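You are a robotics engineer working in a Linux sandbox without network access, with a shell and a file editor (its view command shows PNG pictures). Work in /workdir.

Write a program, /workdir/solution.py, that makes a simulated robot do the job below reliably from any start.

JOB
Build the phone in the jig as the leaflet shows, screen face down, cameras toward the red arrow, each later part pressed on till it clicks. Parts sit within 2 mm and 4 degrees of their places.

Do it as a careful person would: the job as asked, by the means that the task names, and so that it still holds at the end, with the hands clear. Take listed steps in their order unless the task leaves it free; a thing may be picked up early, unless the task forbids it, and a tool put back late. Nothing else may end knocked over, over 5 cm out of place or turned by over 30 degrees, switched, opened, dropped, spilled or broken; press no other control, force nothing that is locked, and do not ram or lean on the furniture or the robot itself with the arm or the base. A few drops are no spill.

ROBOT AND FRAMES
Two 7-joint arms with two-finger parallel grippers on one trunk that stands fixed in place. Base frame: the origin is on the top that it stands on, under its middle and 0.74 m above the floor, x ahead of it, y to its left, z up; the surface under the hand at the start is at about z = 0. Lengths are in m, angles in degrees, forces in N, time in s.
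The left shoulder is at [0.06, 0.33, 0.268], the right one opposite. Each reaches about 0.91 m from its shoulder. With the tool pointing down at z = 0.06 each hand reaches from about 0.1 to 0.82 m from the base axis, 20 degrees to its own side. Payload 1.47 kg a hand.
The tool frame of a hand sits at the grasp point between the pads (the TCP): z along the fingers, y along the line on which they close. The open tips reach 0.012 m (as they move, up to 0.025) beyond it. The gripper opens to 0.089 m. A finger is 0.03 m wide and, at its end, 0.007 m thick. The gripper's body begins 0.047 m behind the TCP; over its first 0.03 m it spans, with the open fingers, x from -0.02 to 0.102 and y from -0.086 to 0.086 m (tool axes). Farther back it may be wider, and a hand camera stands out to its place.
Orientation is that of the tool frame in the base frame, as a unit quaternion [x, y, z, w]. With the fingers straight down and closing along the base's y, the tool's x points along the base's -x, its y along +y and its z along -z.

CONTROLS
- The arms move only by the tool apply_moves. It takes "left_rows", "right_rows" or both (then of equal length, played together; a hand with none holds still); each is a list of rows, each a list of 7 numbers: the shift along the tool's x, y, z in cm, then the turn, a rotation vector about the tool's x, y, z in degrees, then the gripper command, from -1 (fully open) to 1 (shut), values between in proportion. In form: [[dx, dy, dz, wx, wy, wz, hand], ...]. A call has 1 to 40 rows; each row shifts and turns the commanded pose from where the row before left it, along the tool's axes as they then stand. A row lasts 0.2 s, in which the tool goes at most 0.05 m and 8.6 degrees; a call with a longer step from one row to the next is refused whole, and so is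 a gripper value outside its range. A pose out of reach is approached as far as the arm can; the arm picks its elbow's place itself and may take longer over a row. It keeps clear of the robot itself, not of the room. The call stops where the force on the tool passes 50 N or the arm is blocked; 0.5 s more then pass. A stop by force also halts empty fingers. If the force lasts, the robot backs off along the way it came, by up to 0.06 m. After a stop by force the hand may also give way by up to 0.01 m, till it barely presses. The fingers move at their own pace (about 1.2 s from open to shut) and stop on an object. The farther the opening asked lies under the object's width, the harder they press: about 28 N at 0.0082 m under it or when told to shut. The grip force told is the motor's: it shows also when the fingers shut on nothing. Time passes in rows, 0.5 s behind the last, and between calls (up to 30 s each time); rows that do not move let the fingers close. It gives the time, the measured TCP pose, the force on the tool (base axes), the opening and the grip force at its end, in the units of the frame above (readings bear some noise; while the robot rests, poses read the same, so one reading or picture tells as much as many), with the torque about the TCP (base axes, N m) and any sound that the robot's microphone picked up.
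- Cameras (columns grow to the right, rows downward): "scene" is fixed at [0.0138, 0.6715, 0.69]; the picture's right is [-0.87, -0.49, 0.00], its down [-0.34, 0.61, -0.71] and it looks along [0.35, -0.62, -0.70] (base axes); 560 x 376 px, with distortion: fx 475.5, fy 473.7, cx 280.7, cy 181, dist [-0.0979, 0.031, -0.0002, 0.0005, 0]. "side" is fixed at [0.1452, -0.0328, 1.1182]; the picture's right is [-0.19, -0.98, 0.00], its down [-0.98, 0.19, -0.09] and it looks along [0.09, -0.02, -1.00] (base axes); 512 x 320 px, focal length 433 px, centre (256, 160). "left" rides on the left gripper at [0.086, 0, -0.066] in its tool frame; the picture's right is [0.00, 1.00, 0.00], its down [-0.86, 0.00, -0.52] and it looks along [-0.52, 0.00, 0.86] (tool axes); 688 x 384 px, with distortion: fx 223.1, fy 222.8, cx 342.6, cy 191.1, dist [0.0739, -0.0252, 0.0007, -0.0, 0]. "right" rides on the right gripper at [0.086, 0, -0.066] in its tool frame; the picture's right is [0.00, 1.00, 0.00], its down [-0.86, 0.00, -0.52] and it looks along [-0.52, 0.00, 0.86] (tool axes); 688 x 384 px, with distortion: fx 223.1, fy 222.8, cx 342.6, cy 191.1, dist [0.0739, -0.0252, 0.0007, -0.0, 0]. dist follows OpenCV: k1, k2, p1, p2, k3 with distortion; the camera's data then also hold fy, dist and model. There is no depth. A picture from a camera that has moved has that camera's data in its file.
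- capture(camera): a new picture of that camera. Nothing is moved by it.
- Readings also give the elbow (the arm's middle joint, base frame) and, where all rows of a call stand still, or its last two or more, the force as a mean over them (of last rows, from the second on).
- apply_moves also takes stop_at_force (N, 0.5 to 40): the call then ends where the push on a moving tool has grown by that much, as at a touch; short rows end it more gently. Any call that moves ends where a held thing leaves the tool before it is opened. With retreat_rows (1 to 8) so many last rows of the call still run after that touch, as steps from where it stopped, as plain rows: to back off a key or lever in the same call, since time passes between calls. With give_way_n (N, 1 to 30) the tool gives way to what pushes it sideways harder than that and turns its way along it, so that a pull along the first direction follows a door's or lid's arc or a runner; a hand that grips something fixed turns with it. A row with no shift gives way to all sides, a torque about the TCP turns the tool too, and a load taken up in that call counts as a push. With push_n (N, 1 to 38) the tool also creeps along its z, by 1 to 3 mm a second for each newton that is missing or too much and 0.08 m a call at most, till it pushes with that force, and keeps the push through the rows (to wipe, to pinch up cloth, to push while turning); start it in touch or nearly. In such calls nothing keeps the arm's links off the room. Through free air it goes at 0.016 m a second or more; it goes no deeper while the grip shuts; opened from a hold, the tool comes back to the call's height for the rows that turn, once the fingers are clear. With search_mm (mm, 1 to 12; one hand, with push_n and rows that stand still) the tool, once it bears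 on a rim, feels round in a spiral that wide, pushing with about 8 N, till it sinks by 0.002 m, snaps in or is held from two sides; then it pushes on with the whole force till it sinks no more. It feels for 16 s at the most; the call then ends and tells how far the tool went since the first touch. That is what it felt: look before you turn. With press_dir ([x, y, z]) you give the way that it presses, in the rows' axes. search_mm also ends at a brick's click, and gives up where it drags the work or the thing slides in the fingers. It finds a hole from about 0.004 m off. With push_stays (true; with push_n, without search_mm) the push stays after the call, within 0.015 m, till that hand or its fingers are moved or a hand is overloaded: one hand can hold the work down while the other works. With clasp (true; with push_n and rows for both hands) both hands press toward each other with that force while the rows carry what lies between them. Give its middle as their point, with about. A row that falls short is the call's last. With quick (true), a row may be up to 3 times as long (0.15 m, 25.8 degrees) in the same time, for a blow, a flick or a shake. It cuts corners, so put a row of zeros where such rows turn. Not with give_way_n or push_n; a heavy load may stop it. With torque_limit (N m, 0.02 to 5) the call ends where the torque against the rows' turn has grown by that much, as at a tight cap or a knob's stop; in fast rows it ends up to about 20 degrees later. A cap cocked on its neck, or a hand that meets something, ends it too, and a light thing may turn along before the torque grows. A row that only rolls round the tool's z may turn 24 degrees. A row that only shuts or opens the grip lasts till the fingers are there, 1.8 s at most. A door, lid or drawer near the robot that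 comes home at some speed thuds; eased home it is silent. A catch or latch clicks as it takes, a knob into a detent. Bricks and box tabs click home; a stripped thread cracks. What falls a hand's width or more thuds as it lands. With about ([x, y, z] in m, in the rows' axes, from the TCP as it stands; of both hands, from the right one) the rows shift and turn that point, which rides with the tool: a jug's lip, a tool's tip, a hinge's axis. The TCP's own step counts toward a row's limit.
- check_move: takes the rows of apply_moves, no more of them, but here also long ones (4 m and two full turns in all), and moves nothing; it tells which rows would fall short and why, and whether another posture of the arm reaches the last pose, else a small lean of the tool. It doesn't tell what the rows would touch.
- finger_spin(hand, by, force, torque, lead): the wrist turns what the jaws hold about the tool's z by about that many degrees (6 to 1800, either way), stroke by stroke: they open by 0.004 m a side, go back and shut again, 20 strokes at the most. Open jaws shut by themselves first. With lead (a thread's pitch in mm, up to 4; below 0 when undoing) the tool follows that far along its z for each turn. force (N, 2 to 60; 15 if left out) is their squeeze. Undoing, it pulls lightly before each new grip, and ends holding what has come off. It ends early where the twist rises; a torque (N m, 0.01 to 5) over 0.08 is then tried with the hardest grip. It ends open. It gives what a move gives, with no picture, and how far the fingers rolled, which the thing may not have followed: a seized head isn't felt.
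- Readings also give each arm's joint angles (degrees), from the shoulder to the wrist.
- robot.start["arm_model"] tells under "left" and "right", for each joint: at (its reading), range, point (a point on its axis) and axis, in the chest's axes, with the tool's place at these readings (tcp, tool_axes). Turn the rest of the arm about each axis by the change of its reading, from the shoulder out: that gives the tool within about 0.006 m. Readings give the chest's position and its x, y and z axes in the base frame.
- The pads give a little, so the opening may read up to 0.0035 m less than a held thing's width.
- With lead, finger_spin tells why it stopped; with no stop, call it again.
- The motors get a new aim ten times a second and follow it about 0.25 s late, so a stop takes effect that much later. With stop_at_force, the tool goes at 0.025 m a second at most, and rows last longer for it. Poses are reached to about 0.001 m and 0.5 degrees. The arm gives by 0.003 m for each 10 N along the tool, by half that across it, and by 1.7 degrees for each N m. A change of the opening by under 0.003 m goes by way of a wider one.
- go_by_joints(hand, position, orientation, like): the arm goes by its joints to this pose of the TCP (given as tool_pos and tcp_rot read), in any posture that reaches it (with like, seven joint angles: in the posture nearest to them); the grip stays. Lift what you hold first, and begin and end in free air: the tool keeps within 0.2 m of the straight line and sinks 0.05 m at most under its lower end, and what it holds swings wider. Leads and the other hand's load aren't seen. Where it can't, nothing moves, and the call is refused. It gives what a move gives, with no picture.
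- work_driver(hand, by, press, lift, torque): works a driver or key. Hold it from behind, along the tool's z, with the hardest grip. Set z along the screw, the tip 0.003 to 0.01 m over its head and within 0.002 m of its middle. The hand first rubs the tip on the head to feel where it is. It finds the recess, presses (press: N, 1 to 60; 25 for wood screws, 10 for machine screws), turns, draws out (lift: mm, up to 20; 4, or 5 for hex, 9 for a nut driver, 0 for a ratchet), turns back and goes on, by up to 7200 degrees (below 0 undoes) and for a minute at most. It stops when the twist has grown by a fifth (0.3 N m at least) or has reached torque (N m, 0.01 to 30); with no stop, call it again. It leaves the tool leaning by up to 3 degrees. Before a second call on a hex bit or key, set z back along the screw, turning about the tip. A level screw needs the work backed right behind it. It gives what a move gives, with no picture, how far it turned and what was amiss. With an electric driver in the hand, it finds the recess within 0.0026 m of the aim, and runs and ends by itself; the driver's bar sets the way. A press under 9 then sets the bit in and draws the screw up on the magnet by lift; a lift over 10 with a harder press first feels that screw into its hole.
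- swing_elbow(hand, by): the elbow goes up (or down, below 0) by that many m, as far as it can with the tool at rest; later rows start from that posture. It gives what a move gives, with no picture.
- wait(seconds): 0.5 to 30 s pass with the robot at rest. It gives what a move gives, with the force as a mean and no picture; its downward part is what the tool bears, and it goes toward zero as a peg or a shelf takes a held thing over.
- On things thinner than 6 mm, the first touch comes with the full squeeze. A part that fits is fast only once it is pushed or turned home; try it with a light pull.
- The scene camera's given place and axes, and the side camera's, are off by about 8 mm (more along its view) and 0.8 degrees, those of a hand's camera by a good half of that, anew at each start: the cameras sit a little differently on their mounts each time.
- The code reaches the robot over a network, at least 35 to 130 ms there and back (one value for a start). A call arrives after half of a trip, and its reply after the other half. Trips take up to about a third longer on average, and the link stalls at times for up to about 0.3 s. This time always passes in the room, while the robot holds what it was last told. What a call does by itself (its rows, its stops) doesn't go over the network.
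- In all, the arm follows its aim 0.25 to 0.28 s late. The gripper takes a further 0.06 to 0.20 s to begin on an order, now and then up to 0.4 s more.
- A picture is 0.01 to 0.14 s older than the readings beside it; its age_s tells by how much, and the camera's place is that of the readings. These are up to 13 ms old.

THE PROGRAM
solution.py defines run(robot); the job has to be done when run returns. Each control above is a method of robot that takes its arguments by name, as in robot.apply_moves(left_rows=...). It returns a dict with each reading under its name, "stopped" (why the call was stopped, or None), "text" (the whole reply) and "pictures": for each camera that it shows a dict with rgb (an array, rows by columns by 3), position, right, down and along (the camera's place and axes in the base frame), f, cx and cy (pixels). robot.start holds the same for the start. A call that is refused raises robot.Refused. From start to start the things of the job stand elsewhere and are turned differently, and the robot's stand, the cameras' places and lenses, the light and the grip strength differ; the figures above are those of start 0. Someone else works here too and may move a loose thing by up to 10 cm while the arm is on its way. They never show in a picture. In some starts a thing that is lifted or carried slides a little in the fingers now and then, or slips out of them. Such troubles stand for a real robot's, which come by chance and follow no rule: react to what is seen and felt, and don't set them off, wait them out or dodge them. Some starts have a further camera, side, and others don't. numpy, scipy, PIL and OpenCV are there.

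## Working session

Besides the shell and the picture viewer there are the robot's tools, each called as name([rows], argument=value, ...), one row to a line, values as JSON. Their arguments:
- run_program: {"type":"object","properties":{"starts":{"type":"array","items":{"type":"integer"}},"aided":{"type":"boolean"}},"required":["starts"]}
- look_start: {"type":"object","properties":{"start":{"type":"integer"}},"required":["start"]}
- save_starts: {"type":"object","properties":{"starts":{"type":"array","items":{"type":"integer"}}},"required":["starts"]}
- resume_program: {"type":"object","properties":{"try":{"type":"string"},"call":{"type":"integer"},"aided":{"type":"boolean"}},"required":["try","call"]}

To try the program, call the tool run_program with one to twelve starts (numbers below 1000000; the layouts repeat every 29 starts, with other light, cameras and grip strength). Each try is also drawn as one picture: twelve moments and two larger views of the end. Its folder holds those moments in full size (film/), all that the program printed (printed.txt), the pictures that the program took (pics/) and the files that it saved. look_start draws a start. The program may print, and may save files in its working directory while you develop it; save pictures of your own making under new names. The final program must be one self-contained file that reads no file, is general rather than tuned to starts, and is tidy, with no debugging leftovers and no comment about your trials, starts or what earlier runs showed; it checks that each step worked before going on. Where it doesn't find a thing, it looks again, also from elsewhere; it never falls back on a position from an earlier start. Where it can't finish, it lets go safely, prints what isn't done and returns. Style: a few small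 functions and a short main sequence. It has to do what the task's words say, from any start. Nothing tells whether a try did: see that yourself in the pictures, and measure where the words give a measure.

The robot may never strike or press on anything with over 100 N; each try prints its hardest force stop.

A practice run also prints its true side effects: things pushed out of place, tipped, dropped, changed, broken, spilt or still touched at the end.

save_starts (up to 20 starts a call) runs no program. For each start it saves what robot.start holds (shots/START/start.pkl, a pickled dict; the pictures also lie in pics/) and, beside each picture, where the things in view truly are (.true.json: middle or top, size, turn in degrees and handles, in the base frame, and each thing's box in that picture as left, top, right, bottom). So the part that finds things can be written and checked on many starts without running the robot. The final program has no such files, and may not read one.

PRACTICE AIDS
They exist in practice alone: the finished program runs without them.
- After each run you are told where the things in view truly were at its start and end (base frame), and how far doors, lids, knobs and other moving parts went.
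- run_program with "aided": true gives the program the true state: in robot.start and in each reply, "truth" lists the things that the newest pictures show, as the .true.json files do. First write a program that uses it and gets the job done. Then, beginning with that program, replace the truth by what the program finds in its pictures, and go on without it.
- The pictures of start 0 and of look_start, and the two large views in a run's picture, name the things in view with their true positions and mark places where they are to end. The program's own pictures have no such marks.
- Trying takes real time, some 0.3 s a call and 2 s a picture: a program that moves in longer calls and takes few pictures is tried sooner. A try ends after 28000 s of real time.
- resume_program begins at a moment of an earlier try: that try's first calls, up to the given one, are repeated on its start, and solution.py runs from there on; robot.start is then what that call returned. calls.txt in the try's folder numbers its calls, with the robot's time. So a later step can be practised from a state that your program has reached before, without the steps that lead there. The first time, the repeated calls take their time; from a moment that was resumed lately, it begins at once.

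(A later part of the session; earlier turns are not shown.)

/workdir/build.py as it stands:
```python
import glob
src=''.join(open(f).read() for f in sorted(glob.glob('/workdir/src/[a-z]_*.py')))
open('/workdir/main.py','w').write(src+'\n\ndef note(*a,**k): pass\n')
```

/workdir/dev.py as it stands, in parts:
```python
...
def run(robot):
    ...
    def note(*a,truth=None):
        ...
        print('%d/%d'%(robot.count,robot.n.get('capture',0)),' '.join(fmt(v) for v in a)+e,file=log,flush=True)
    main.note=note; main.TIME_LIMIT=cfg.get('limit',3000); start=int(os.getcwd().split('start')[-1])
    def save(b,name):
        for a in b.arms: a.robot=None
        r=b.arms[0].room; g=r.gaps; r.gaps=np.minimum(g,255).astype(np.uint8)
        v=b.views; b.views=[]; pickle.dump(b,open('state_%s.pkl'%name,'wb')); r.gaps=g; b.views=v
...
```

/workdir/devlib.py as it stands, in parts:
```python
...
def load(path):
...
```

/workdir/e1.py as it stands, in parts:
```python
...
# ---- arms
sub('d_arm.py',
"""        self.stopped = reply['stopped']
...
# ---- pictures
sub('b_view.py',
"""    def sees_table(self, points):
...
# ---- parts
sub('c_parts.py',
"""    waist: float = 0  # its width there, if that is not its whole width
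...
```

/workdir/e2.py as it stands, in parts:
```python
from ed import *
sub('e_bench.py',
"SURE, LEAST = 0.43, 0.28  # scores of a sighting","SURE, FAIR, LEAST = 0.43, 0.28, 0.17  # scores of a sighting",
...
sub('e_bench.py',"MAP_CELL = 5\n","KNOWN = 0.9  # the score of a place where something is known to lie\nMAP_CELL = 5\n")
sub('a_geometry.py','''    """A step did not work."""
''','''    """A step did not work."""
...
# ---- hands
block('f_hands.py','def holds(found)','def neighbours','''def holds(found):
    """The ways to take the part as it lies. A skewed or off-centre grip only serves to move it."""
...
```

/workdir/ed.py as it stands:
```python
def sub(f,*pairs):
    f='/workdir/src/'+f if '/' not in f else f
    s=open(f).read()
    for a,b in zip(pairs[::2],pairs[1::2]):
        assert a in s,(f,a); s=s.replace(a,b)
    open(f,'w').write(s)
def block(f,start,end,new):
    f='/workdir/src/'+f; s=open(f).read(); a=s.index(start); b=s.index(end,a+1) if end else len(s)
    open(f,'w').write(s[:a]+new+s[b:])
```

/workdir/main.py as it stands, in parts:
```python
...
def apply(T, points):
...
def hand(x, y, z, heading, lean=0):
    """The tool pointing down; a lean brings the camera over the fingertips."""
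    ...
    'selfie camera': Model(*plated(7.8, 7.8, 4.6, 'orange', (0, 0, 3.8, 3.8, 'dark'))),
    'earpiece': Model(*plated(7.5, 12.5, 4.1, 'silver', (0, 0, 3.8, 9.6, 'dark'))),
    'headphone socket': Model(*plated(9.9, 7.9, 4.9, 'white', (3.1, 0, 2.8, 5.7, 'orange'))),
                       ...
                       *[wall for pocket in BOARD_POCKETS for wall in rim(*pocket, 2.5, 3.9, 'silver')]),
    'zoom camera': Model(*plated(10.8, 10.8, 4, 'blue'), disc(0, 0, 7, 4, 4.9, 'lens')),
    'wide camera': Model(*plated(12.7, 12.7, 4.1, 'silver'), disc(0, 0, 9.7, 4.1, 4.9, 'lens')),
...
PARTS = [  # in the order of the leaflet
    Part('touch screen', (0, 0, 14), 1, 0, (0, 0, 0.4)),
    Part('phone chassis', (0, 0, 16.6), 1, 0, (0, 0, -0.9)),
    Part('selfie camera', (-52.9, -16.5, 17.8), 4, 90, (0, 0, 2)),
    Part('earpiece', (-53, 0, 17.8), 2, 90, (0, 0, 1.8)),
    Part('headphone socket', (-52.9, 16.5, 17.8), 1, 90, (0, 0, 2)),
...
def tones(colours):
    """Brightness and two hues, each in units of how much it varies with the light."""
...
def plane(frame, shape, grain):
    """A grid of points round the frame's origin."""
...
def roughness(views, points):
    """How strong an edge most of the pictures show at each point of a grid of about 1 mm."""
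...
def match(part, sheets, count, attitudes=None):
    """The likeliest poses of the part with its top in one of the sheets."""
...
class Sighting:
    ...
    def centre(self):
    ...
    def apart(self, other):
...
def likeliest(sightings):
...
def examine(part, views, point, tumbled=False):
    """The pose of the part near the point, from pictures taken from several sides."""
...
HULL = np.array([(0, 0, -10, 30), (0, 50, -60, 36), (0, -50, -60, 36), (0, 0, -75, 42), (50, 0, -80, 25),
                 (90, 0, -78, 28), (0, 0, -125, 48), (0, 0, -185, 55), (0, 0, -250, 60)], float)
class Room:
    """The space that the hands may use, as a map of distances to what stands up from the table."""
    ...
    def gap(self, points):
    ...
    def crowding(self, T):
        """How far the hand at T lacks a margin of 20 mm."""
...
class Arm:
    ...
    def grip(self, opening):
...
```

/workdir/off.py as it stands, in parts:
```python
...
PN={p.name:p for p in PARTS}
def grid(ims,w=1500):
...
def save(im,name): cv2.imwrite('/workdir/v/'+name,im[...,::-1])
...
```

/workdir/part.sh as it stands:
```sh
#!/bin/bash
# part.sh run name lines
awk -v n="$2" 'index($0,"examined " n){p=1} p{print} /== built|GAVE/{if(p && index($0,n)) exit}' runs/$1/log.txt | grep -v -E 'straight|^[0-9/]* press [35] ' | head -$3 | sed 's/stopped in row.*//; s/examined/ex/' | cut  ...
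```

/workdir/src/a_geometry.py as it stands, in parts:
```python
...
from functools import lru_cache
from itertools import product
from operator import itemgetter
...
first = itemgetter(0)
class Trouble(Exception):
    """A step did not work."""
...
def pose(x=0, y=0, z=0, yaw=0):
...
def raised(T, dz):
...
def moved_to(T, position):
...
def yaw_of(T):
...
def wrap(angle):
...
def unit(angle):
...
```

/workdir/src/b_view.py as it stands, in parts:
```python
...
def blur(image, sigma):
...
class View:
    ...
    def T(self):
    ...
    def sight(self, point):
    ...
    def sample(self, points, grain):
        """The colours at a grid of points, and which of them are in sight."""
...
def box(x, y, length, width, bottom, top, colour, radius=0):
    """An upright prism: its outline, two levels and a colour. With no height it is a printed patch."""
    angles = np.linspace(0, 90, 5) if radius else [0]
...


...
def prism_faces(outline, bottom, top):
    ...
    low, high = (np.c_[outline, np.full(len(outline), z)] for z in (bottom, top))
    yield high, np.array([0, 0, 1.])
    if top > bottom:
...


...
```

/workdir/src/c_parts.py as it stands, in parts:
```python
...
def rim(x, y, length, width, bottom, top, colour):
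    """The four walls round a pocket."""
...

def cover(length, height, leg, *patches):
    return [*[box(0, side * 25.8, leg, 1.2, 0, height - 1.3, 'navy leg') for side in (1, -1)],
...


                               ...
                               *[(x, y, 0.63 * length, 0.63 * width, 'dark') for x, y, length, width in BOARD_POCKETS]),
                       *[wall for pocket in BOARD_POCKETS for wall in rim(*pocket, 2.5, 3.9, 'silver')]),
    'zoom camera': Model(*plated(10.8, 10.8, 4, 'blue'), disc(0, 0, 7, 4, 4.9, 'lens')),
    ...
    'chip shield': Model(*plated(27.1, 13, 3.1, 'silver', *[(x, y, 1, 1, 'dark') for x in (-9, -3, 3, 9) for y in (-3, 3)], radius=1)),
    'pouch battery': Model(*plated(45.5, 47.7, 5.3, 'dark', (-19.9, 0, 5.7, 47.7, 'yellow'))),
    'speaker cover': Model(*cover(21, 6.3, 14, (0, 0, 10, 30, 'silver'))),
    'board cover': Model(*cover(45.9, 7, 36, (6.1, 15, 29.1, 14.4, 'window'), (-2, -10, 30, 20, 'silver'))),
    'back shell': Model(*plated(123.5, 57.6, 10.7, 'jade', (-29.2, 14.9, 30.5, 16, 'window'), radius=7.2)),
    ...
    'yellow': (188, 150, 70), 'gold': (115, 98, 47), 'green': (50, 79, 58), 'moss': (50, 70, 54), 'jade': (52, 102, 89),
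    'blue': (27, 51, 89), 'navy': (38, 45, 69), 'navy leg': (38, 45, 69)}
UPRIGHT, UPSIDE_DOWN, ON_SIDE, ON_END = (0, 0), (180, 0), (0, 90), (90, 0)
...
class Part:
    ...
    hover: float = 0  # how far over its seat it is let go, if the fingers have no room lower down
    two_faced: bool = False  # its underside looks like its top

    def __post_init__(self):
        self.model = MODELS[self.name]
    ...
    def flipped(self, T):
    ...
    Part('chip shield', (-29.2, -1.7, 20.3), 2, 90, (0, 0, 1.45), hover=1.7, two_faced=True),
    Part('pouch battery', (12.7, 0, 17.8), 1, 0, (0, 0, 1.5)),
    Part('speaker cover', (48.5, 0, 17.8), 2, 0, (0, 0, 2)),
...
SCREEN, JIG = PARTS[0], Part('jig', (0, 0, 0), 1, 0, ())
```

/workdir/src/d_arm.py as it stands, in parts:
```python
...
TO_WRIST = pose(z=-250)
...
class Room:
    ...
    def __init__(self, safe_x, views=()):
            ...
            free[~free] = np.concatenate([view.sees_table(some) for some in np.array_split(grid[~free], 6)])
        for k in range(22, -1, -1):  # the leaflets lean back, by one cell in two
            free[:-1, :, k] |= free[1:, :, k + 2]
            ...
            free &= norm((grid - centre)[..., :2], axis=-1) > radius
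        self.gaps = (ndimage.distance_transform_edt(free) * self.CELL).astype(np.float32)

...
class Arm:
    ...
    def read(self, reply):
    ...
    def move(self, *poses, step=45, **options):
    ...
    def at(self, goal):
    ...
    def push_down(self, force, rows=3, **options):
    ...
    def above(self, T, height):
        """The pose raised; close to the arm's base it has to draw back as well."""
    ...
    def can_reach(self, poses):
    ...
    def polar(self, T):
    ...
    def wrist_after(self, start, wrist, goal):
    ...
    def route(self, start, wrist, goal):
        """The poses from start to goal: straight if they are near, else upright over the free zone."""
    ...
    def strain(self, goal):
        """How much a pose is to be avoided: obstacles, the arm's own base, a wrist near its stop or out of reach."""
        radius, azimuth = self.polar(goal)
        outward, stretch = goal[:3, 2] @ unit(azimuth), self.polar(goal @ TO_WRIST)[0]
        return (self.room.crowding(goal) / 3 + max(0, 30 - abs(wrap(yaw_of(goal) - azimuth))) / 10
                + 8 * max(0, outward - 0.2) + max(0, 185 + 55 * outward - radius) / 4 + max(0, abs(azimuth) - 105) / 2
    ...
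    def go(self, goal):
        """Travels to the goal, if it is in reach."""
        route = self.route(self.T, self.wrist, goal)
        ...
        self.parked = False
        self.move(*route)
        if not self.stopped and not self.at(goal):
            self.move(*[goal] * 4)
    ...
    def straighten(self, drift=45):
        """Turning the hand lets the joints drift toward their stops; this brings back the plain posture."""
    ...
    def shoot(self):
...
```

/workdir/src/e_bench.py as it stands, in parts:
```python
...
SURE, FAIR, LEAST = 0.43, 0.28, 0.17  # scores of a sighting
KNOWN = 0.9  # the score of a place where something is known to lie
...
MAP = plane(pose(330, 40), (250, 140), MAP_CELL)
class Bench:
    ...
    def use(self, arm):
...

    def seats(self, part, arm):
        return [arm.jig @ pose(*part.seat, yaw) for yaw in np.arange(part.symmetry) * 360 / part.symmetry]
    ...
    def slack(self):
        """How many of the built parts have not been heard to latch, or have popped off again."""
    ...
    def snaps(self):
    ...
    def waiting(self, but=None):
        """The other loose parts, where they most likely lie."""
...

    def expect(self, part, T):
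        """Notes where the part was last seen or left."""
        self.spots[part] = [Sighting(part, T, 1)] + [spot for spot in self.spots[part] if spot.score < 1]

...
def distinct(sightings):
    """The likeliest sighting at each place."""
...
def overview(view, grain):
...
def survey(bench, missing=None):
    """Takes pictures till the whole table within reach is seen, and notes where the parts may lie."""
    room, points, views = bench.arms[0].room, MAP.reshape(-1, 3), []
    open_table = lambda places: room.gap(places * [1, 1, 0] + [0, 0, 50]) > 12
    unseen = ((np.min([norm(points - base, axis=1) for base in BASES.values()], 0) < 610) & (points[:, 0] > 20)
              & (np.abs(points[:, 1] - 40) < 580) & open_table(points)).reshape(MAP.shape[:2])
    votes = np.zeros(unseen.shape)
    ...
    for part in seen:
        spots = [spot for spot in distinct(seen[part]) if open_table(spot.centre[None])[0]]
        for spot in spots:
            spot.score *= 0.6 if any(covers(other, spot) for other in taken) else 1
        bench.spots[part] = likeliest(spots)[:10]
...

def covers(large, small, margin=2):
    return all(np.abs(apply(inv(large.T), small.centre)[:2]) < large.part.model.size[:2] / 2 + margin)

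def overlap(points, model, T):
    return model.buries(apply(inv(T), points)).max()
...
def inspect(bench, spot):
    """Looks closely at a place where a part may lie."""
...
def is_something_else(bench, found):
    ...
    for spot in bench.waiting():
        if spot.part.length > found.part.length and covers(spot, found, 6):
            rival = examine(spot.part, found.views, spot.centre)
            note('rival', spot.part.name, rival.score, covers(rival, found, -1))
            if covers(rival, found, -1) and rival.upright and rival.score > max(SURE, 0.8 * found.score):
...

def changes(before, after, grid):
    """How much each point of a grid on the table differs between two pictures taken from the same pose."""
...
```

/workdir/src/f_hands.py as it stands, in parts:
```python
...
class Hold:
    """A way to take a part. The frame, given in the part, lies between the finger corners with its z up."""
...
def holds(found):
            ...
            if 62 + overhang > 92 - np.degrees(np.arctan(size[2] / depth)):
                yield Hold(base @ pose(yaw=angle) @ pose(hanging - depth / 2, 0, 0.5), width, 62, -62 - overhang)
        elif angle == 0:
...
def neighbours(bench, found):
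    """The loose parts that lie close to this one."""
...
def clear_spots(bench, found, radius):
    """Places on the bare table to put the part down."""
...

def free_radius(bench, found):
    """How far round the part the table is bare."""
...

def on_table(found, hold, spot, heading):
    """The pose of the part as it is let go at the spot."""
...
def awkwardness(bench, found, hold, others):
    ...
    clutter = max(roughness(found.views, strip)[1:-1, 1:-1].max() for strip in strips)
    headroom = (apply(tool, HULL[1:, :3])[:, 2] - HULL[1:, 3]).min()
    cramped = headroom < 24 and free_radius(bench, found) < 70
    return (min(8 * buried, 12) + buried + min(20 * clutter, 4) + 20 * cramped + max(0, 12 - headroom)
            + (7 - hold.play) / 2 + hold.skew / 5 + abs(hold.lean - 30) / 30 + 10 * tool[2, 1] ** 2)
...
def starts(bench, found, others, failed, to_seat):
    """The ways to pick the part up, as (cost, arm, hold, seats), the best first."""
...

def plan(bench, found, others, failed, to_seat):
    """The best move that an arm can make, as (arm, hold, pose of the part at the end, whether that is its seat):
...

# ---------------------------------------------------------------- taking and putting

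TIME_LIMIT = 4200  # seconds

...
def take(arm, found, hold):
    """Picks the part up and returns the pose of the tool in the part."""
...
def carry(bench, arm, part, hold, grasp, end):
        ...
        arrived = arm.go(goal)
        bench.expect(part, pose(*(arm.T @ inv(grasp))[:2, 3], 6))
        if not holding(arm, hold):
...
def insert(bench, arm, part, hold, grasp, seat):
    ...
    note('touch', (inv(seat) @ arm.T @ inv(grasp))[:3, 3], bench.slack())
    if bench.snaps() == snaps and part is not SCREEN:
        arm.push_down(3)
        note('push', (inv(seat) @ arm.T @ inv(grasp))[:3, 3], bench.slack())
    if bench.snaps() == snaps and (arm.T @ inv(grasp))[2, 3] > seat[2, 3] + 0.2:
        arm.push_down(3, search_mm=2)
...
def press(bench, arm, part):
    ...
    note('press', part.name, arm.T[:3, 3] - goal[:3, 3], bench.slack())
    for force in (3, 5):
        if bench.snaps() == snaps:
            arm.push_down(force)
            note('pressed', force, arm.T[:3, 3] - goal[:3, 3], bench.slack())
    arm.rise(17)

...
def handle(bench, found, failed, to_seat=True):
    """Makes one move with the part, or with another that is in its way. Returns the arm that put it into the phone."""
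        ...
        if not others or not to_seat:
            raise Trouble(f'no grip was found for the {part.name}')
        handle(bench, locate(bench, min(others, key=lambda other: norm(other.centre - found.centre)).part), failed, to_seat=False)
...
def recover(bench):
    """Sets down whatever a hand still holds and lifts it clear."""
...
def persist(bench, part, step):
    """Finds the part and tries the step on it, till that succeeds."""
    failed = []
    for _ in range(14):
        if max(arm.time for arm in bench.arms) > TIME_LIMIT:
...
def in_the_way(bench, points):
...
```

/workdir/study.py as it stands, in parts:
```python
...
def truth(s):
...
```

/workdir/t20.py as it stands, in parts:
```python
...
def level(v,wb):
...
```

```bash
cd /workdir; python - <<'E'
import pickle,subprocess
for run in ('029_start36','029_start51'):
    R=pickle.load(open('runs/'+run+'/lite.pkl','rb'))
    for i,(n,k,r) in enumerate(R):
        if 'passed its limit' in (r.get('stopped') or '') or 'passed its limit' in r['text']:
            print(run,i); print(subprocess.getoutput(f'python t41.py {run}:{i-3}:{i+2}')); print(subprocess.getoutput(f"awk -F/ '$1>{i-22} && $1<{i+12}' runs/{run}/log.txt | cut -c1-140"))
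E
./part.sh 029_start36 mainboard 12; grep -h 'built mainboard' -B6 runs/029_start36/log.txt | head -0
```

```text
029_start36 663
660 cap {'camera': 'left'}
663 apply l 21 [] [590 289  98] lean 30 w15.6 [ -8  20  22 119 -54  46 113] row 21 (left hand): the force on the tool passed its limit  []
664 apply l 2 [] [591 290 124] lean 30 w16.7 [ -8  17  23 118 -50  49 109]  []
642/99 examined vibration motor 2 0.78 [596.6 292.3 1.9] 30.38 0.00 True T[597 292   2] y-84.0 t0 z[0 4]
643/99 plan vibration motor left 19.48 lean 30 0 0 headings -179.62 -0.04 True 0
647/100 before grip 0.61 0.59 [596.5 292.3 2.0] T[597 292   2] y-84.0 t0 z[0 4]
651/100 blocked [-0.8 0.6 2.7]
651/100 TROUBLE the fingers met something
657/101 straightened left -4.56 True
660/102 examined vibration motor 2 0.81 [596.6 292.4 2.1] 31.00 0.00 True T[597 292   2] y-84.0 t0 z[0 4]
661/102 plan vibration motor left 21.46 lean 30 0 0 headings -119.00 -0.04 True 0
663/102 TROUBLE the hand did not get to the part
673/104 examined vibration motor 2 0.79 [596.7 292.6 2.0] 21.48 0.00 True T[597 292   2] y-84.0 t0 z[0 4]
674/104 plan vibration motor left 21.37 lean 30 0 0 headings 111.48 -0.04 True 0
029_start51 1404
1401 go_by l 0 [] [423 384 159] lean 0 w88.3 [ -8 -14  -1 144   0  50  -9]  []
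1404 apply l 21 [] [581 306 101] lean 30 w59.0 [ -5  18  18 121 -50  47 115] row 20 (left hand): the force on the tool passed its limit  []
1405 apply l 2 [] [580 306 125] lean 30 w59.7 [ -5  15  19 120 -47  50 111]  []
1387/152 touch [0.1 0.4 0.7] -1
1389/152 == built pouch battery cpu 152 t 1492.20
1396/153 straightened left 11.61 True
1399/154 examined speaker cover 2 1.14 [624.2 307.3 2.5] 65.77 0.01 False T[624 307   3] y-114.0 t0 z[0 6]
1401/154 straightened left 0.52 True
1402/154 plan speaker cover left 27.80 lean 30 0 0 headings -114.23 -90.02 True 0
1404/154 TROUBLE the hand did not get to the part
1411/156 examined speaker cover 2 1.44 [623.6 307.6 3.9] 65.82 0.01 True T[624 307   3] y-114.0 t0 z[0 6]
1412/156 plan speaker cover left 28.10 lean 30 0 0 headings 65.82 -90.02 True 0
1415/157 before grip 0.92 1.54 [623.9 307.3 3.4] T[624 307   3] y-114.0 t0 z[0 6]
748/112 ex mainboard 2 0.69 [292.3 -295.1 14.0] -73.89 0.00 False T[ 292 -295   15] y-74.0 t0 z[13 17]
749/112 plan mainboard right 4.00 lean 30 0 0 headings 106.11 90.04 True 0
755/113 before grip 0.51 0.72 [292.0 -295.0 13.8] T[ 292 -295   15] y-74.0 t0 z[13 17]
762/113 gripped [0.0 0.5 -0.1] 48.00 16.30
767/114 in hand 0.45 [0.7 -0.4 0.5] [-1.2 1.0 0.4] 48.00 T[310  59  35] y-90.0 t0 z[33 37]
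777/114 touch [0.9 0.2 0.7] 0
778/114 push [0.7 0.2 0.3] 0
779/114 search [0.8 -0.2 0.7] 0 True 48.00
785/114 press mainboard [0.8 0.5 0.9] -1
786/114 == built mainboard cpu 118 t 1181.50
```

```bash
cd /workdir; export OMP_NUM_THREADS=1 OPENBLAS_NUM_THREADS=1; cat > t52.py <<'E'
from off import *
ims=[]
for run,c,cs in (('029_start36',663,(647,660)),('029_start51',1404,(1399,))):
    b,V=load(run,c); arm=b.arms[0]; room=arm.room
    P=apply(arm.T,HULL[:,:3]); print(run,'safe',room.safe_x,'crowding',room.crowding(arm.T)); print(np.c_[P,room.gap(P)-HULL[:,3]].round())
    R=pickle.load(open(f'runs/{run}/lite.pkl','rb')); r=R[c][2]; print(r['stopped'],r['left_force'],r['left_torque'])
    print({n:(t['centre'],t.get('size'),t['yaw']) for n,t in V[max(V)].truth.items() if n not in PN and t.get('centre',[0])[0]>.5})
    for k in cs: ims.append(V[k].rgb)
    g=room.gaps[70:115,80:140]; ims.append(cv2.resize(np.dstack([np.uint8(np.clip(g[...,z]*4,0,255)) for z in (5,12,19)]),None,fx=7,fy=7,interpolation=0))
save(grid(ims,1400),'a.png')
E
python t52.py
```

```text
029_start36 safe 420.63097366281374 crowding 68.0
[[587. 285. 107.   4.]
 [618. 239. 151. -36.]
 [531. 288. 150.  -8.]
 [571. 257. 163. -33.]
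 [591. 293. 193. -25.]
 [609. 324. 211. -28.]
 [559. 235. 207. -48.]
 [544. 210. 259. -27.]
 [527. 182. 315.   8.]]
stopped in row 21 (left hand): the force on the tool passed its limit at 50 N (the readings are from after the stop); the commanded pose is now the measured one [-4.1, 0.3, 2.8] [-0.14, -0.22, -0.16]
{}
029_start51 safe 423.7011642927843 crowding 68.0
[[579. 302. 110.  13.]
 [614. 259. 153. -36.]
 [522. 300. 153.   5.]
 [565. 273. 166. -29.]
 [581. 310. 195. -25.]
 [596. 343. 213. -26.]
 [554. 250. 209. -48.]
 [542. 223. 261. -25.]
 [528. 194. 318.   8.]]
stopped in row 20 (left hand): the force on the tool passed its limit at 50 N (the readings are from after the stop); the commanded pose is now the measured one [-3.9, 1.3, 2.8] [-0.14, -0.3, -0.08]
{}
```

View /workdir/v/a.png

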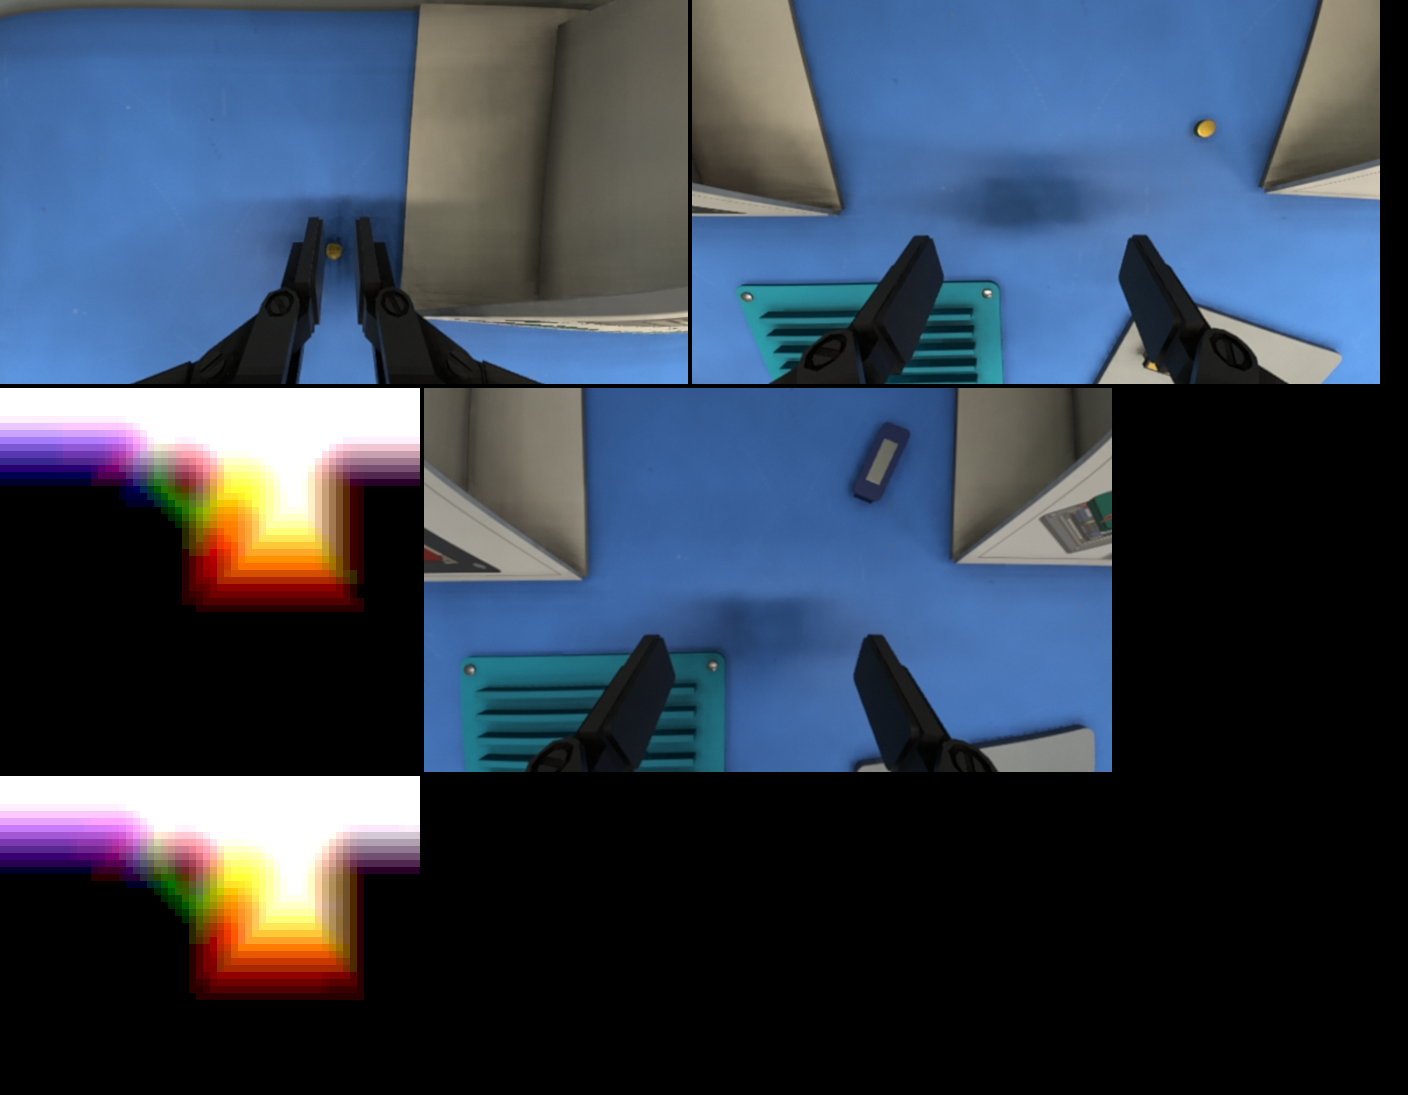

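```bash
cd /workdir; cp -r src src_bak_029; head -20 src/a_geometry.py; cat > p1.py <<'E'
from ed import *
sub('a_geometry.py','from itertools import product','from itertools import groupby, product')
sub('b_view.py','''With no height it is a printed patch."""''','''With no height it is a printed patch,
    which faces down if its top is the lower level."""''',
 "yield high, np.array([0, 0, 1.])","yield high, np.array([0, 0, 1. if top >= bottom else -1.])")
sub('c_parts.py',
 '''def cover(length, height, leg, *patches):''','''def underside(x, y, length, width, colour, level=0):
    return box(x, y, length, width, level, level - 0.01, colour)


def cover(length, height, leg, *patches):''',
 """rim(*pocket, 2.5, 3.9, 'silver')]),""","""rim(*pocket, 2.5, 3.9, 'silver')],
                       underside(0, 0, 31.3, 47.4, 'foil')),""",
 """(-19.9, 0, 5.7, 47.7, 'yellow'))),""","""(-19.9, 0, 5.7, 47.7, 'yellow')), underside(-19.9, 0, 5.7, 47.7, 'yellow')),""",
 """(-2, -10, 30, 20, 'silver'))),""","""(-2, -10, 30, 20, 'silver')),
                         underside(6.1, 15, 29.1, 14.4, 'window', 5.7)),""",
 "'navy leg': (38, 45, 69)}","'navy leg': (38, 45, 69), 'foil': (100, 100, 94)}",
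 """    two_faced: bool = False  # its underside looks like its top
""","""    two_faced: bool = False  # its underside looks like its top
    labelled: bool = False  # but for some print
""",
 "Part('pouch battery', (12.7, 0, 17.8), 1, 0, (0, 0, 1.5)),","Part('pouch battery', (12.7, 0, 17.8), 1, 0, (0, 0, 1.5), two_faced=True, labelled=True),")
sub('d_arm.py',
 """        for k in range(22, -1, -1):  # the leaflets""","""        free |= free[..., :1]  # nothing hangs over the bare table
        for k in range(22, -1, -1):  # the leaflets""",
 "self.gaps = (ndimage.distance_transform_edt(free) * self.CELL).astype(np.float32)","self.gaps = np.float32(ndimage.distance_transform_edt(free) - ndimage.distance_transform_edt(~free) + ~free) * self.CELL",
 """        outward, stretch = goal[:3, 2] @ unit(azimuth), self.polar(goal @ TO_WRIST)[0]
        return (self.room.crowding(goal) / 3 + max""","""        outward, stretch, crowding = goal[:3, 2] @ unit(azimuth), self.polar(goal @ TO_WRIST)[0], self.room.crowding(goal)
        return (max(crowding / 3, crowding - 16) + max""",
 '''"""Travels to the goal, if it is in reach."""''','''"""Travels to the goal, if it is in reach; where room is short it feels its way."""''',
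 """        self.move(*route)
        if not self.stopped and not self.at(goal):""","""        for tight, poses in groupby(route, lambda T: self.room.crowding(T) > 20):
            self.move(*poses, **{'stop_at_force': 8} if tight else {})
            if self.stopped:
                return self.at(goal)
        if not self.at(goal):""")

block('e_bench.py','def covers(','def overlap(','''def covers(spot, points, margin=2):
    return np.all(np.abs(apply(inv(spot.T), points)[..., :2]) < spot.part.model.size[:2] / 2 + margin, axis=-1)


''')
sub('e_bench.py',"any(covers(other, spot) for other in taken)","any(covers(other, spot.centre) for other in taken)",
 "if spot.part.length > found.part.length and covers(spot, found, 6):","if spot.part.model.size[:2].prod() > found.part.model.size[:2].prod() and covers(spot, found.centre, 6):",
 "covers(rival, found, -1)","covers(rival, found.centre, -1)",
 """    room, points, views = bench.arms[0].room, MAP.reshape(-1, 3), []
    open_table = lambda places: room.gap(places * [1, 1, 0] + [0, 0, 50]) > 12
""","""    points, views = MAP.reshape(-1, 3), []
""","& open_table(points))","& bench.is_open(points))","if open_table(spot.centre[None])[0]]","if bench.is_open(spot.centre[None])[0]]",
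 '''    def seats(self, part, arm):''','''    def is_open(self, points):
        """Which of the points have free air over them."""
        return self.arms[0].room.gap(points * [1, 1, 0] + [0, 0, 50]) > 12

    def seats(self, part, arm):''',
 '''    def expect(self, part, T):
        """Notes where the part was last seen or left."""
        self.spots[part] = [Sighting(part, T, 1)] + [spot for spot in self.spots[part] if spot.score < 1]''',
 '''    def expect(self, part, T, surely=False):
        """Notes where the part was last seen, or surely was."""
        self.spots[part] = [Sighting(part, T, 1)] + [spot for spot in self.spots[part] if spot.score < 1 and not surely]''')
block('e_bench.py','def changes(',None,'''def novelties(bench, part, before, after):
    """The places where something has turned up between two pictures taken from the same pose."""
    grid = plane(pose(*after.T[:2, 3], 8), (440, 440), 1)
    (old, old_seen), (new, new_seen) = (view.sample(grid, 1) for view in (before, after))
    old, new, near = tones(old), tones(new), np.ones((3, 3))
    excess = np.maximum(new - cv2.dilate(old, near), 0) + np.maximum(cv2.erode(old, near) - new, 0)
    change = blur(norm(excess, axis=2) * old_seen * new_seen, 2.5)
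    changed = change > 1.2
    changed[changed] = bench.is_open(grid[changed])
    for known in bench.vacated + bench.waiting(but=part) + [Sighting(SCREEN, bench.arms[0].jig, 1)] * bool(bench.built):
        changed[changed] = ~covers(known, grid[changed], 8)
    blobs, count = ndimage.label(ndimage.binary_dilation(changed, iterations=3))
    cells = [changed & (blobs == k + 1) for k in range(count)]
    height = 5 + part.length / 5 * (part.length < 60)
    return likeliest(Sighting(part, pose(*grid[blob].mean(0)[:2], height), KNOWN + change[blob].max() / 1000)
                     for blob in cells if blob.sum() > part.length)[:3]


def places(bench, part):
    """Where to look for the part: at its likeliest place, where the table has changed round there,
    and wherever else it seems to lie."""
    spots, alike = bench.spots[part], []
    yield from spots[:1]
    near = sorted(bench.views, key=lambda view: norm((view.T[:3, 3] - spots[0].centre)[:2])) if spots else []
    for old in near[:3 if len(spots) > 1 else 10]:
        bench.use(old.arm).straighten()
        if old.arm.go(old.tool):
            view = old.arm.shoot()
            note('near', [(spot.centre[:2], (spot.score - KNOWN) * 1000) for spot in novelties(bench, part, old, view)])
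            yield from novelties(bench, part, old, view)
            alike += match(part, [overview(view, part.grain)], 5, part.attitudes)
    alike = [replace(spot, score=min(spot.score + 0.1, 0.8)) for spot in distinct(alike) if spot.apart(spots[0]) < 140]
    yield from likeliest(spots[1:] + alike)[:8]


def search(bench, part, failed):
    """The best sighting of the part, from close looks at one place after another."""
    tried, best = [], Sighting(part, pose(), 0)
    for spot in places(bench, part):
        if all(spot.apart(other) > 10 or spot.score >= KNOWN > other.score for other in tried):
            tried.append(spot)
            with suppress(Trouble):
                found = inspect(bench, spot)
                if found.score < SURE:
                    found.score *= 0.7 ** sum(norm((T[:3, 3] - found.centre)[:2]) < 25 for T in failed)
                best = likeliest([best, found])[0]
        if best.score > (SURE if len(tried) < 4 else FAIR + 0.07) or len(tried) > 11:
            break
    return best


def label_on_top(found):
    """Above 0 if the pictures show print on the part's top, or none under it."""
    middle = plane(moved_to(found.T, found.centre), (22, 22), 1)
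    return sum(view.sight(found.centre) @ found.T[:3, 2] * (roughness([view], middle).mean() - 0.05) for view in found.views)


def locate(bench, part, failed=()):
    """Finds the part, if need be by looking all over the table again."""
    expected = bench.spots[part][0].T if bench.spots[part] else pose()
    for attempt in range(3):
        if attempt:
            survey(bench, part)
        found = search(bench, part, failed)
        if found.score > (LEAST if part.length < 30 else FAIR):
            as_expected = found.T[:3, 2] @ (expected[:3, 2] + [0, 0, 0.01])
            if part.two_faced and (label_on_top(found) if part.labelled else as_expected) < 0:
                found.T = part.flipped(found.T)
            bench.expect(part, found.T)
            return found
    raise Trouble(f'the {part.name} was not found')
''')

sub('f_hands.py',
 "yield Hold(base @ pose(yaw=angle) @ pose(hanging - depth / 2, 0, 0.5), width, 62, -62 - overhang)",
 """offset = hanging - depth / 2 if part.symmetry <= 4 else -0.3  # a round part is only held across its middle
                yield Hold(base @ pose(yaw=angle) @ pose(offset, 0, 0.5), width, 62, -62 - overhang)""",
 """    headroom = (apply(tool, HULL[1:, :3])[:, 2] - HULL[1:, 3]).min()
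    cramped = headroom < 24 and free_radius(bench, found) < 70
""","""    belly = apply(tool, HULL[1:, :3]) - HULL[1:, 3:] * [0, 0, 1]
    headroom = belly[:, 2].min()
    cramped = (any(bench.free[norm((MAP - point)[..., :2], axis=2) < 25].min(initial=1) == 0 for point in belly if point[2] < 17)
               or max(overlap(belly, *thing) for thing in things) > 5 or hold.tipping < 0 and in_the_way(bench, found.outline))
""",
 "bench.expect(part, pose(*(arm.T @ inv(grasp))[:2, 3], 6))","bench.expect(part, pose(*(arm.T @ inv(grasp))[:2, 3], 6), surely=True)",
 """    if bench.snaps() == snaps and part is not SCREEN:
        arm.push_down(3)
        note('push', (inv(seat) @ arm.T @ inv(grasp))[:3, 3], bench.slack())
""","""    for force in (3, 5):
        if bench.snaps() == snaps and part is not SCREEN:
            arm.push_down(force)
            note('push', (inv(seat) @ arm.T @ inv(grasp))[:3, 3], bench.slack())
""")
block('f_hands.py','def free_radius(','def on_table(','')
block('f_hands.py','def plan(','\n# ---------------------------------------------------------------- taking','''def endings(found, spots, arm, hold, seats):
    """The three best poses to leave the part in, as (cost, pose, whether that is its seat)."""
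    part, options = found.part, [(arm.strain(seat @ hold.tool), seat, True) for seat in seats]
    for (order, spot), heading in product(enumerate(spots), range(0, 360, 45)):
        end = on_table(found, hold, spot, heading)
        askew = abs(wrap(part.symmetry * (yaw_of(end) - yaw_of(arm.jig)))) / part.symmetry / 30 * found.upright
        options.append((9 * bool(seats) + order + askew + arm.strain(end @ hold.tool), end, False))
    return sorted(options, key=first)[:3]


def moves(bench, found, ways):
    """The moves that begin in these ways, as (cost, arm, hold, end, seated), the best first."""
    spots = list(clear_spots(bench, found, found.part.length / 2 + 35 if found.upright else 110))
    for k in range(0, len(ways), 30):
        yield from sorted(((cost + extra, arm, hold, end, seated) for cost, arm, hold, seats in ways[k:k + 30]
                           for extra, end, seated in endings(found, spots, arm, hold, seats)), key=first)


def plan(bench, found, others, failed, to_seat):
    """The best move that an arm can make, as (arm, hold, pose of the part at the end, whether that is its seat):
    into the phone, else tipped toward upright or as it is onto the bare table."""
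    refused = set()
    for cost, arm, hold, end, seated in moves(bench, found, starts(bench, found, others, failed, to_seat)):
        if (arm, id(hold)) not in refused and cost < 80:
            bench.use(arm).straighten()
            pick, put = found.T @ hold.tool, end @ hold.tool
            there = arm.route(arm.T, arm.wrist, arm.above(pick, 16)) + [pick]
            onward = arm.route(arm.above(pick, 20), wrap(arm.wrist_after(arm.T, arm.wrist, pick)), raised(put, 20)) + [put]
            if not arm.can_reach(there):
                refused.add((arm, id(hold)))
            elif arm.can_reach(there + onward):
                note('plan', found.part.name, arm.side, cost, 'lean', hold.lean, hold.tipping, hold.skew, 'headings', yaw_of(pick), yaw_of(put), seated, len(refused), 'crowd', arm.room.crowding(pick))
                return arm, hold, end, seated
    return None

''')
s=open('dev.py').read().replace("np.minimum(g,255).astype(np.uint8)","np.clip(g,-127,127).astype(np.int8)"); open('dev.py','w').write(s)
E
python p1.py && python build.py; cat smoke.py | head -50
```

```text
"""Builds the phone of the leaflet in its jig.

Lengths are in mm and angles in degrees; poses are 4 x 4 matrices. Parts are found by matching
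painted models to the pictures of the hand cameras, are held between the corners of the leaning
fingers and are set into their pockets by feel.
"""
import re
from contextlib import suppress
from dataclasses import dataclass, replace
from functools import lru_cache
from itertools import product
from operator import itemgetter

import cv2
import numpy as np
from numpy.linalg import inv, norm, solve
from scipy import fft, ndimage
from scipy.spatial.transform import Rotation

cv2.setNumThreads(1)
"""runs the handling code against a kinematic stand-in, to catch plain programming errors"""
import rec,main,dev,pickle,random,sys,numpy as np,traceback,collections
from main import *
R=rec.load('runs/026_start55/rec.pkl'); pic=rec.unpack([r for n,k,r in R if n=='capture'][-1])['pictures']; pic=list(pic.values())[0]
TR=pickle.load(open('truths.pkl','rb'))[26]
class Fake:
    class Refused(Exception): pass
    def __init__(s):
        s.start=R[0][2]; s.T={h:Arm(s,h,None,[]).T for h in BASES}; s.w={h:88. for h in BASES}; s.q={h:0 for h in BASES}
    def reply(s,text='',stopped=None):
        r={'text':text,'stopped':stopped,'time':0}
        for h,T in s.T.items():
            r.update({h+'_tool_pos':T[:3,3]/1000,h+'_tcp_rot':Rotation.from_matrix(T[:3,:3]).as_quat(),h+'_grip_width':s.w[h]/1000,h+'_gripper_force':s.q[h],h+'_joint angles':[random.uniform(-90,90)]*7,h+'_force':[0,0,0],h+'_torque':[0,0,0]})
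        return r
    def apply_moves(s,left_rows=None,right_rows=None,**o):
        h='left' if left_rows else 'right'; rows=left_rows or right_rows; assert 0<len(rows)<=40
        for r in rows:
            assert norm(r[:3])<=5 and norm(r[3:6])<=8.6,r
            s.T[h]=s.T[h]@twist(np.r_[np.array(r[:3])*10,np.radians(r[3:6])]); w=(1-r[6])*44.4
        if abs(w-getattr(s,h,0))>.01:
            shut=8<getattr(s,h,0)-w<17 and random.random()<.93; s.w[h]=w+4*shut; s.q[h]=15*shut; setattr(s,h,w)
        return s.reply('heard: '+random.choice(['snap']*6+['pop']) if 'push_n' in o and random.random()<.5 else '','x' if 'stop_at_force' in o and random.random()<.3 else None)
    def check_move(s,**k): assert all(len(v)<=40 for v in k.values()); return {'text':'fall short' if random.random()<.15 else 'ok'}
    def go_by_joints(s,hand,position,orientation,like): s.T[hand]=twist(np.r_[np.array(position)*1000,Rotation.from_quat(orientation).as_rotvec()]); return s.reply()
    def wait(s,**k): return s.reply()
    def capture(s,camera):
        C=s.T[camera]@CAMERA; return {'text':'','pictures':{camera:{**pic,'right':C[:3,0],'down':C[:3,1],'along':C[:3,2]}}}
N=collections.Counter()
def note(*a,truth=None): N[a[0]]+=1; [dev.fmt(v) for v in a]; a[0]=='TROUBLE' and N.update([str(a[1])])
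main.note=note; random.seed(int(sys.argv[1]) if sys.argv[1:] else 0)
main.likeness=lambda *a:random.uniform(.05,.9); realfit=main.fit
main.fit=lambda m,v,T,s,*a,**k:(T,realfit(m,v,T,s,((2,1,1),))[1])
def examine(part,views,point,tumbled=False):
    T=pose(*point[:2],0,random.uniform(0,360))
    if part.length<60 and random.random()<.3: T=raised(T,5)@turn(*random.choice(part.attitudes))
    return Sighting(part,T,random.uniform(.2,.9),views)
main.examine=examine
def prepare(b):
    for a in b.arms: a.jig=pose(313,30,0,-90); a.room=b.arms[0].room
    b.free=np.full(MAP.shape[:2],200.); b.free[0]=0
    for p in PARTS: t=TR.get(p.name,TR['mainboard']); b.spots[p]=[Sighting(p,pose(t['centre'][0]*1000,t['centre'][1]*1000,0,t['yaw']),.6)]
    b.views=[b.look(np.array([x,y,0.]),90,leans=(31,)) for x,y in((300,300),(300,0),(300,-300))]
    try: main.clear_jig(b)
    except Trouble as e: print(e)
main.prepare=prepare; main.survey=lambda b,p=None:None
inst=main.install
def install(b,p):
    try: inst(b,p)
    except Trouble as e: N['gave up']+=1; b.sounds+=['snap']*max(0,b.slack())
    b.sounds+=['pop']*max(0,-b.slack())
```

```bash
cd /workdir; export OMP_NUM_THREADS=1 OPENBLAS_NUM_THREADS=1; cat > t53.py <<'E'
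from off import *
b,V=load('029_start38',1640); mb=PN['mainboard']; bt=PN['pouch battery']
def sh(f): return '%.2f %s tilt %.0f'%(f.score,f.centre.round(1),np.degrees(np.arccos(np.clip(f.T[2,2],-1,1))))
for cs,P in (((741,744),(225,180,16)),((741,744,747),(230,178,7)),((786,789),(314,262,20)),((893,896),(313,260,20))):
    vs=[V[c] for c in cs]; t=time.time()
    print(cs,sh(examine(mb,vs,np.array(P,float),True)),'| upright',sh(examine(mb,vs,np.array(P,float))),'%.1f s'%(time.time()-t))
f=examine(bt,[V[1627],V[1630]],np.array([285,-258,3.]),True); print(sh(f),label_on_top(f),[roughness([v],plane(moved_to(f.T,f.centre),(22,22),1)).mean() for v in f.views])
print('blank',roughness([V[1627]],plane(pose(340,-300,0),(22,22),1)).mean())
print('as mainboard',sh(examine(mb,[V[1627],V[1630]],np.array([285,-258,3.]),True)))
first_views=[v for c,v in V.items() if c<200]
b.built=PARTS[:8]; b.vacated=[b.spots[p][0] for p in PARTS[:9]]
for c in [c for c in V if 718<c<=732]:
    old=min(first_views,key=lambda v:norm(v.tool-V[c].tool)); t=time.time()
    print(c,[(s.centre.round(),round((s.score-KNOWN)*1000,1)) for s in novelties(b,mb,old,V[c])],'%.1f'%(time.time()-t))
E
python t53.py; cat > t54.py <<'E'
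from off import *
import main
for run,c,name in (('029_start36',660,'vibration motor'),('029_start51',1399,'speaker cover'),('029_start51',572,'zoom camera'),('029_start48',317,'earpiece')):
    b,V=load(run,c); cs=sorted(V); part=PN[name]
    room=Room(b.arms[0].room.safe_x,[V[k] for k in cs[:6]])
    for a in b.arms: a.room=room
    b.built=PARTS[:PARTS.index(part)]
    f=examine(part,[V[k] for k in cs[-2:]],np.array(V[cs[-1]].truth[name]['centre'])*1000); t=time.time()
    W=starts(b,f,[],[],True); print(run,name,f.centre.round(),len(W),'%.1f s'%(time.time()-t))
    print(' | '.join('%.0f %s h%.0f l%d c%.0f%s'%(c,a.side[0],yaw_of(f.T@h.tool),h.lean,room.crowding(f.T@h.tool),'S'*bool(s)) for c,a,h,s in W[:14]))
E
python t54.py
```

```text
(741, 744) 0.70 [229.3 177.9   6.7] tilt 164 | upright 0.35 [229.8 178.2   7. ] tilt 17 2.3 s
(741, 744, 747) 0.62 [229.3 177.9   6.8] tilt 164 | upright 0.36 [229.7 178.3   7.4] tilt 16 2.6 s
(786, 789) 0.64 [313.8 262.3  20.5] tilt 180 | upright 0.28 [314.  262.2  20.6] tilt 5 2.8 s
(893, 896) 0.62 [312.4 259.9  19.4] tilt 180 | upright 0.27 [312.7 259.8  21.7] tilt 9 2.5 s
1.13 [ 285.4 -258.     2.4] tilt 0 0.3245923827207821 [np.float32(0.24469402), np.float32(0.20862505)]
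blank 0.0029704946
as mainboard 0.39 [ 284.7 -264.9    2.5] tilt 180
722 [(array([207., 174.,  17.]), np.float32(4.3))] 0.1
727 [(array([209., 175.,  17.]), np.float32(4.4))] 0.1
732 [(array([245., 193.,  17.]), np.float32(2.8))] 0.1
029_start36 vibration motor [597. 292.   2.] 120 0.3 s
4 l h122 l45 c5S | 7 l h62 l45 c16S | 7 l h152 l45 c6S | 8 l h62 l30 c21S | 11 l h152 l30 c24S | 12 l h62 l18 c27S | 13 l h122 l60 c0 | 14 l h122 l68 c0 | 15 l h152 l60 c0 | 17 l h152 l68 c0 | 18 l h92 l30 c33S | 21 l h92 l45 c36S | 23 l h152 l18 c38S | 23 l h122 l30 c38S
029_start51 speaker cover [624. 307.   2.] 136 0.5 s
11 l h66 l30 c25S | 14 l h156 l45 c0 | 16 l h156 l60 c0 | 16 l h141 l45 c0 | 17 l h156 l60 c2 | 18 l h156 l68 c0 | 18 l h141 l60 c0 | 18 l h156 l45 c12 | 19 l h66 l45 c33S | 20 l h66 l18 c34S | 20 l h141 l68 c0 | 20 l h141 l30 c16 | 21 l h51 l18 c24 | 22 l h156 l30 c26
029_start51 zoom camera [134. 263.   3.] 120 0.3 s
5 r h22 l45 c0S | 7 r h-68 l45 c0S | 8 r h22 l30 c13S | 13 l h-68 l45 c0S | 15 r h-68 l30 c26S | 15 r h7 l45 c0 | 16 r h22 l18 c29S | 17 r h7 l60 c0 | 17 l h22 l45 c0S | 17 r h-53 l45 c0 | 18 r h-68 l60 c0 | 19 r h-53 l60 c0 | 19 r h7 l30 c13 | 19 l h-68 l60 c0
029_start48 earpiece [ 41. 238.   2.] 120 0.3 s
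12 r h-19 l45 c24S | 17 r h-19 l60 c9 | 18 r h-34 l60 c0 | 19 r h176 l68 c4 | 19 r h-34 l45 c7 | 19 r h176 l60 c11 | 24 r h176 l45 c25 | 24 r h-124 l45 c19 | 24 r h-34 l30 c25 | 27 r h-19 l30 c40S | 28 r h-124 l68 c21 | 28 r h161 l60 c30 | 29 r h-124 l30 c29 | 29 l h-34 l60 c0
```

```bash
cd /workdir; cat > x6.py <<'E'
import random
random.seed(start)
near={19:[3,7],22:[9,14],7:[6],14:[3],24:[14],26:[6]}[start]
order=[6,8,12,13,15,17,14,11,5,7,2,3,4,9,10]*4
k=[19,22,7,14,24,26].index(start); drops=order[k*7:k*7+7]
def righted(bench,found,failed):
    t=robot.truth[found.part.name]; off=norm(np.array(t['centre'])*1000-found.centre)
    if found.upright:
        note('CLAIM',found.part.name,'off',off,'tilt',t['tilt'],'yaw',wrap(yaw_of(found.T)-t['yaw']))
        if t['tilt']>90 and found.part.two_faced and not found.part.labelled:
            bench.expect(found.part,found.part.flipped(found.T)); return None
        return True
    return handle(bench,found,failed,False)
def moved(bench,found,failed):
    handle(bench,found,failed,False); return True
def dropped(bench,found,failed):
    move=plan(bench,found,neighbours(bench,found),failed,False)
    if not move: raise Trouble('no grip')
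    arm,hold,end,_=move; failed.append(found.T@hold.tool); bench.vacated.append(found)
    take(bench.use(arm),found,hold)
    az=random.uniform(-70,10)*arm.sign; p=arm.base+random.uniform(270,350)*unit(az)
    arm.go(hand(*p[:2],105,az+random.choice((-90,90)),-55))
    arm.grip(arm.width+12); p=p+random.uniform(0,90)*unit(random.uniform(0,360))
    bench.expect(found.part,pose(*p[:2],6),True); note('DROPPED',found.part.name,arm.T[:3,3]); return True
for i in near:
    try: persist(bench,PARTS[i],moved); persist(bench,PARTS[i],righted); note('== moved',PARTS[i].name)
    except Trouble as e: note('GAVE UP',e); recover(bench)
for i in drops:
    if robot.count>1050: break
    try: persist(bench,PARTS[i],dropped); persist(bench,PARTS[i],righted); note('== righted',PARTS[i].name)
    except Trouble as e: note('GAVE UP',e); recover(bench)
E
echo '{"exp":"x6.py","limit":2100}' > cfg.json; python - <<'E'
from ed import *
sub('f_hands.py',"""            raise Trouble(f'no grip was found for the {part.name}')""","""            raise Trouble(f'no grip was found for the {part.name}')""")
E
sed -i 's/for _ in range(14):/for _ in range(ATTEMPTS):/; s/^TIME_LIMIT = 4200  # seconds/TIME_LIMIT = 4200  # seconds\nATTEMPTS = 14  # moves with one part/' src/f_hands.py; sed -i "s/main.note=note; main.TIME_LIMIT/main.note=note; main.ATTEMPTS=cfg.get('attempts',14); main.TIME_LIMIT/" dev.py; echo '{"exp":"x6.py","limit":2100,"attempts":7}' > cfg.json; python build.py; export OMP_NUM_THREADS=1 OPENBLAS_NUM_THREADS=1; timeout 100 python smoke.py 2>&1 | tail -5
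```

```text
(no output)
```

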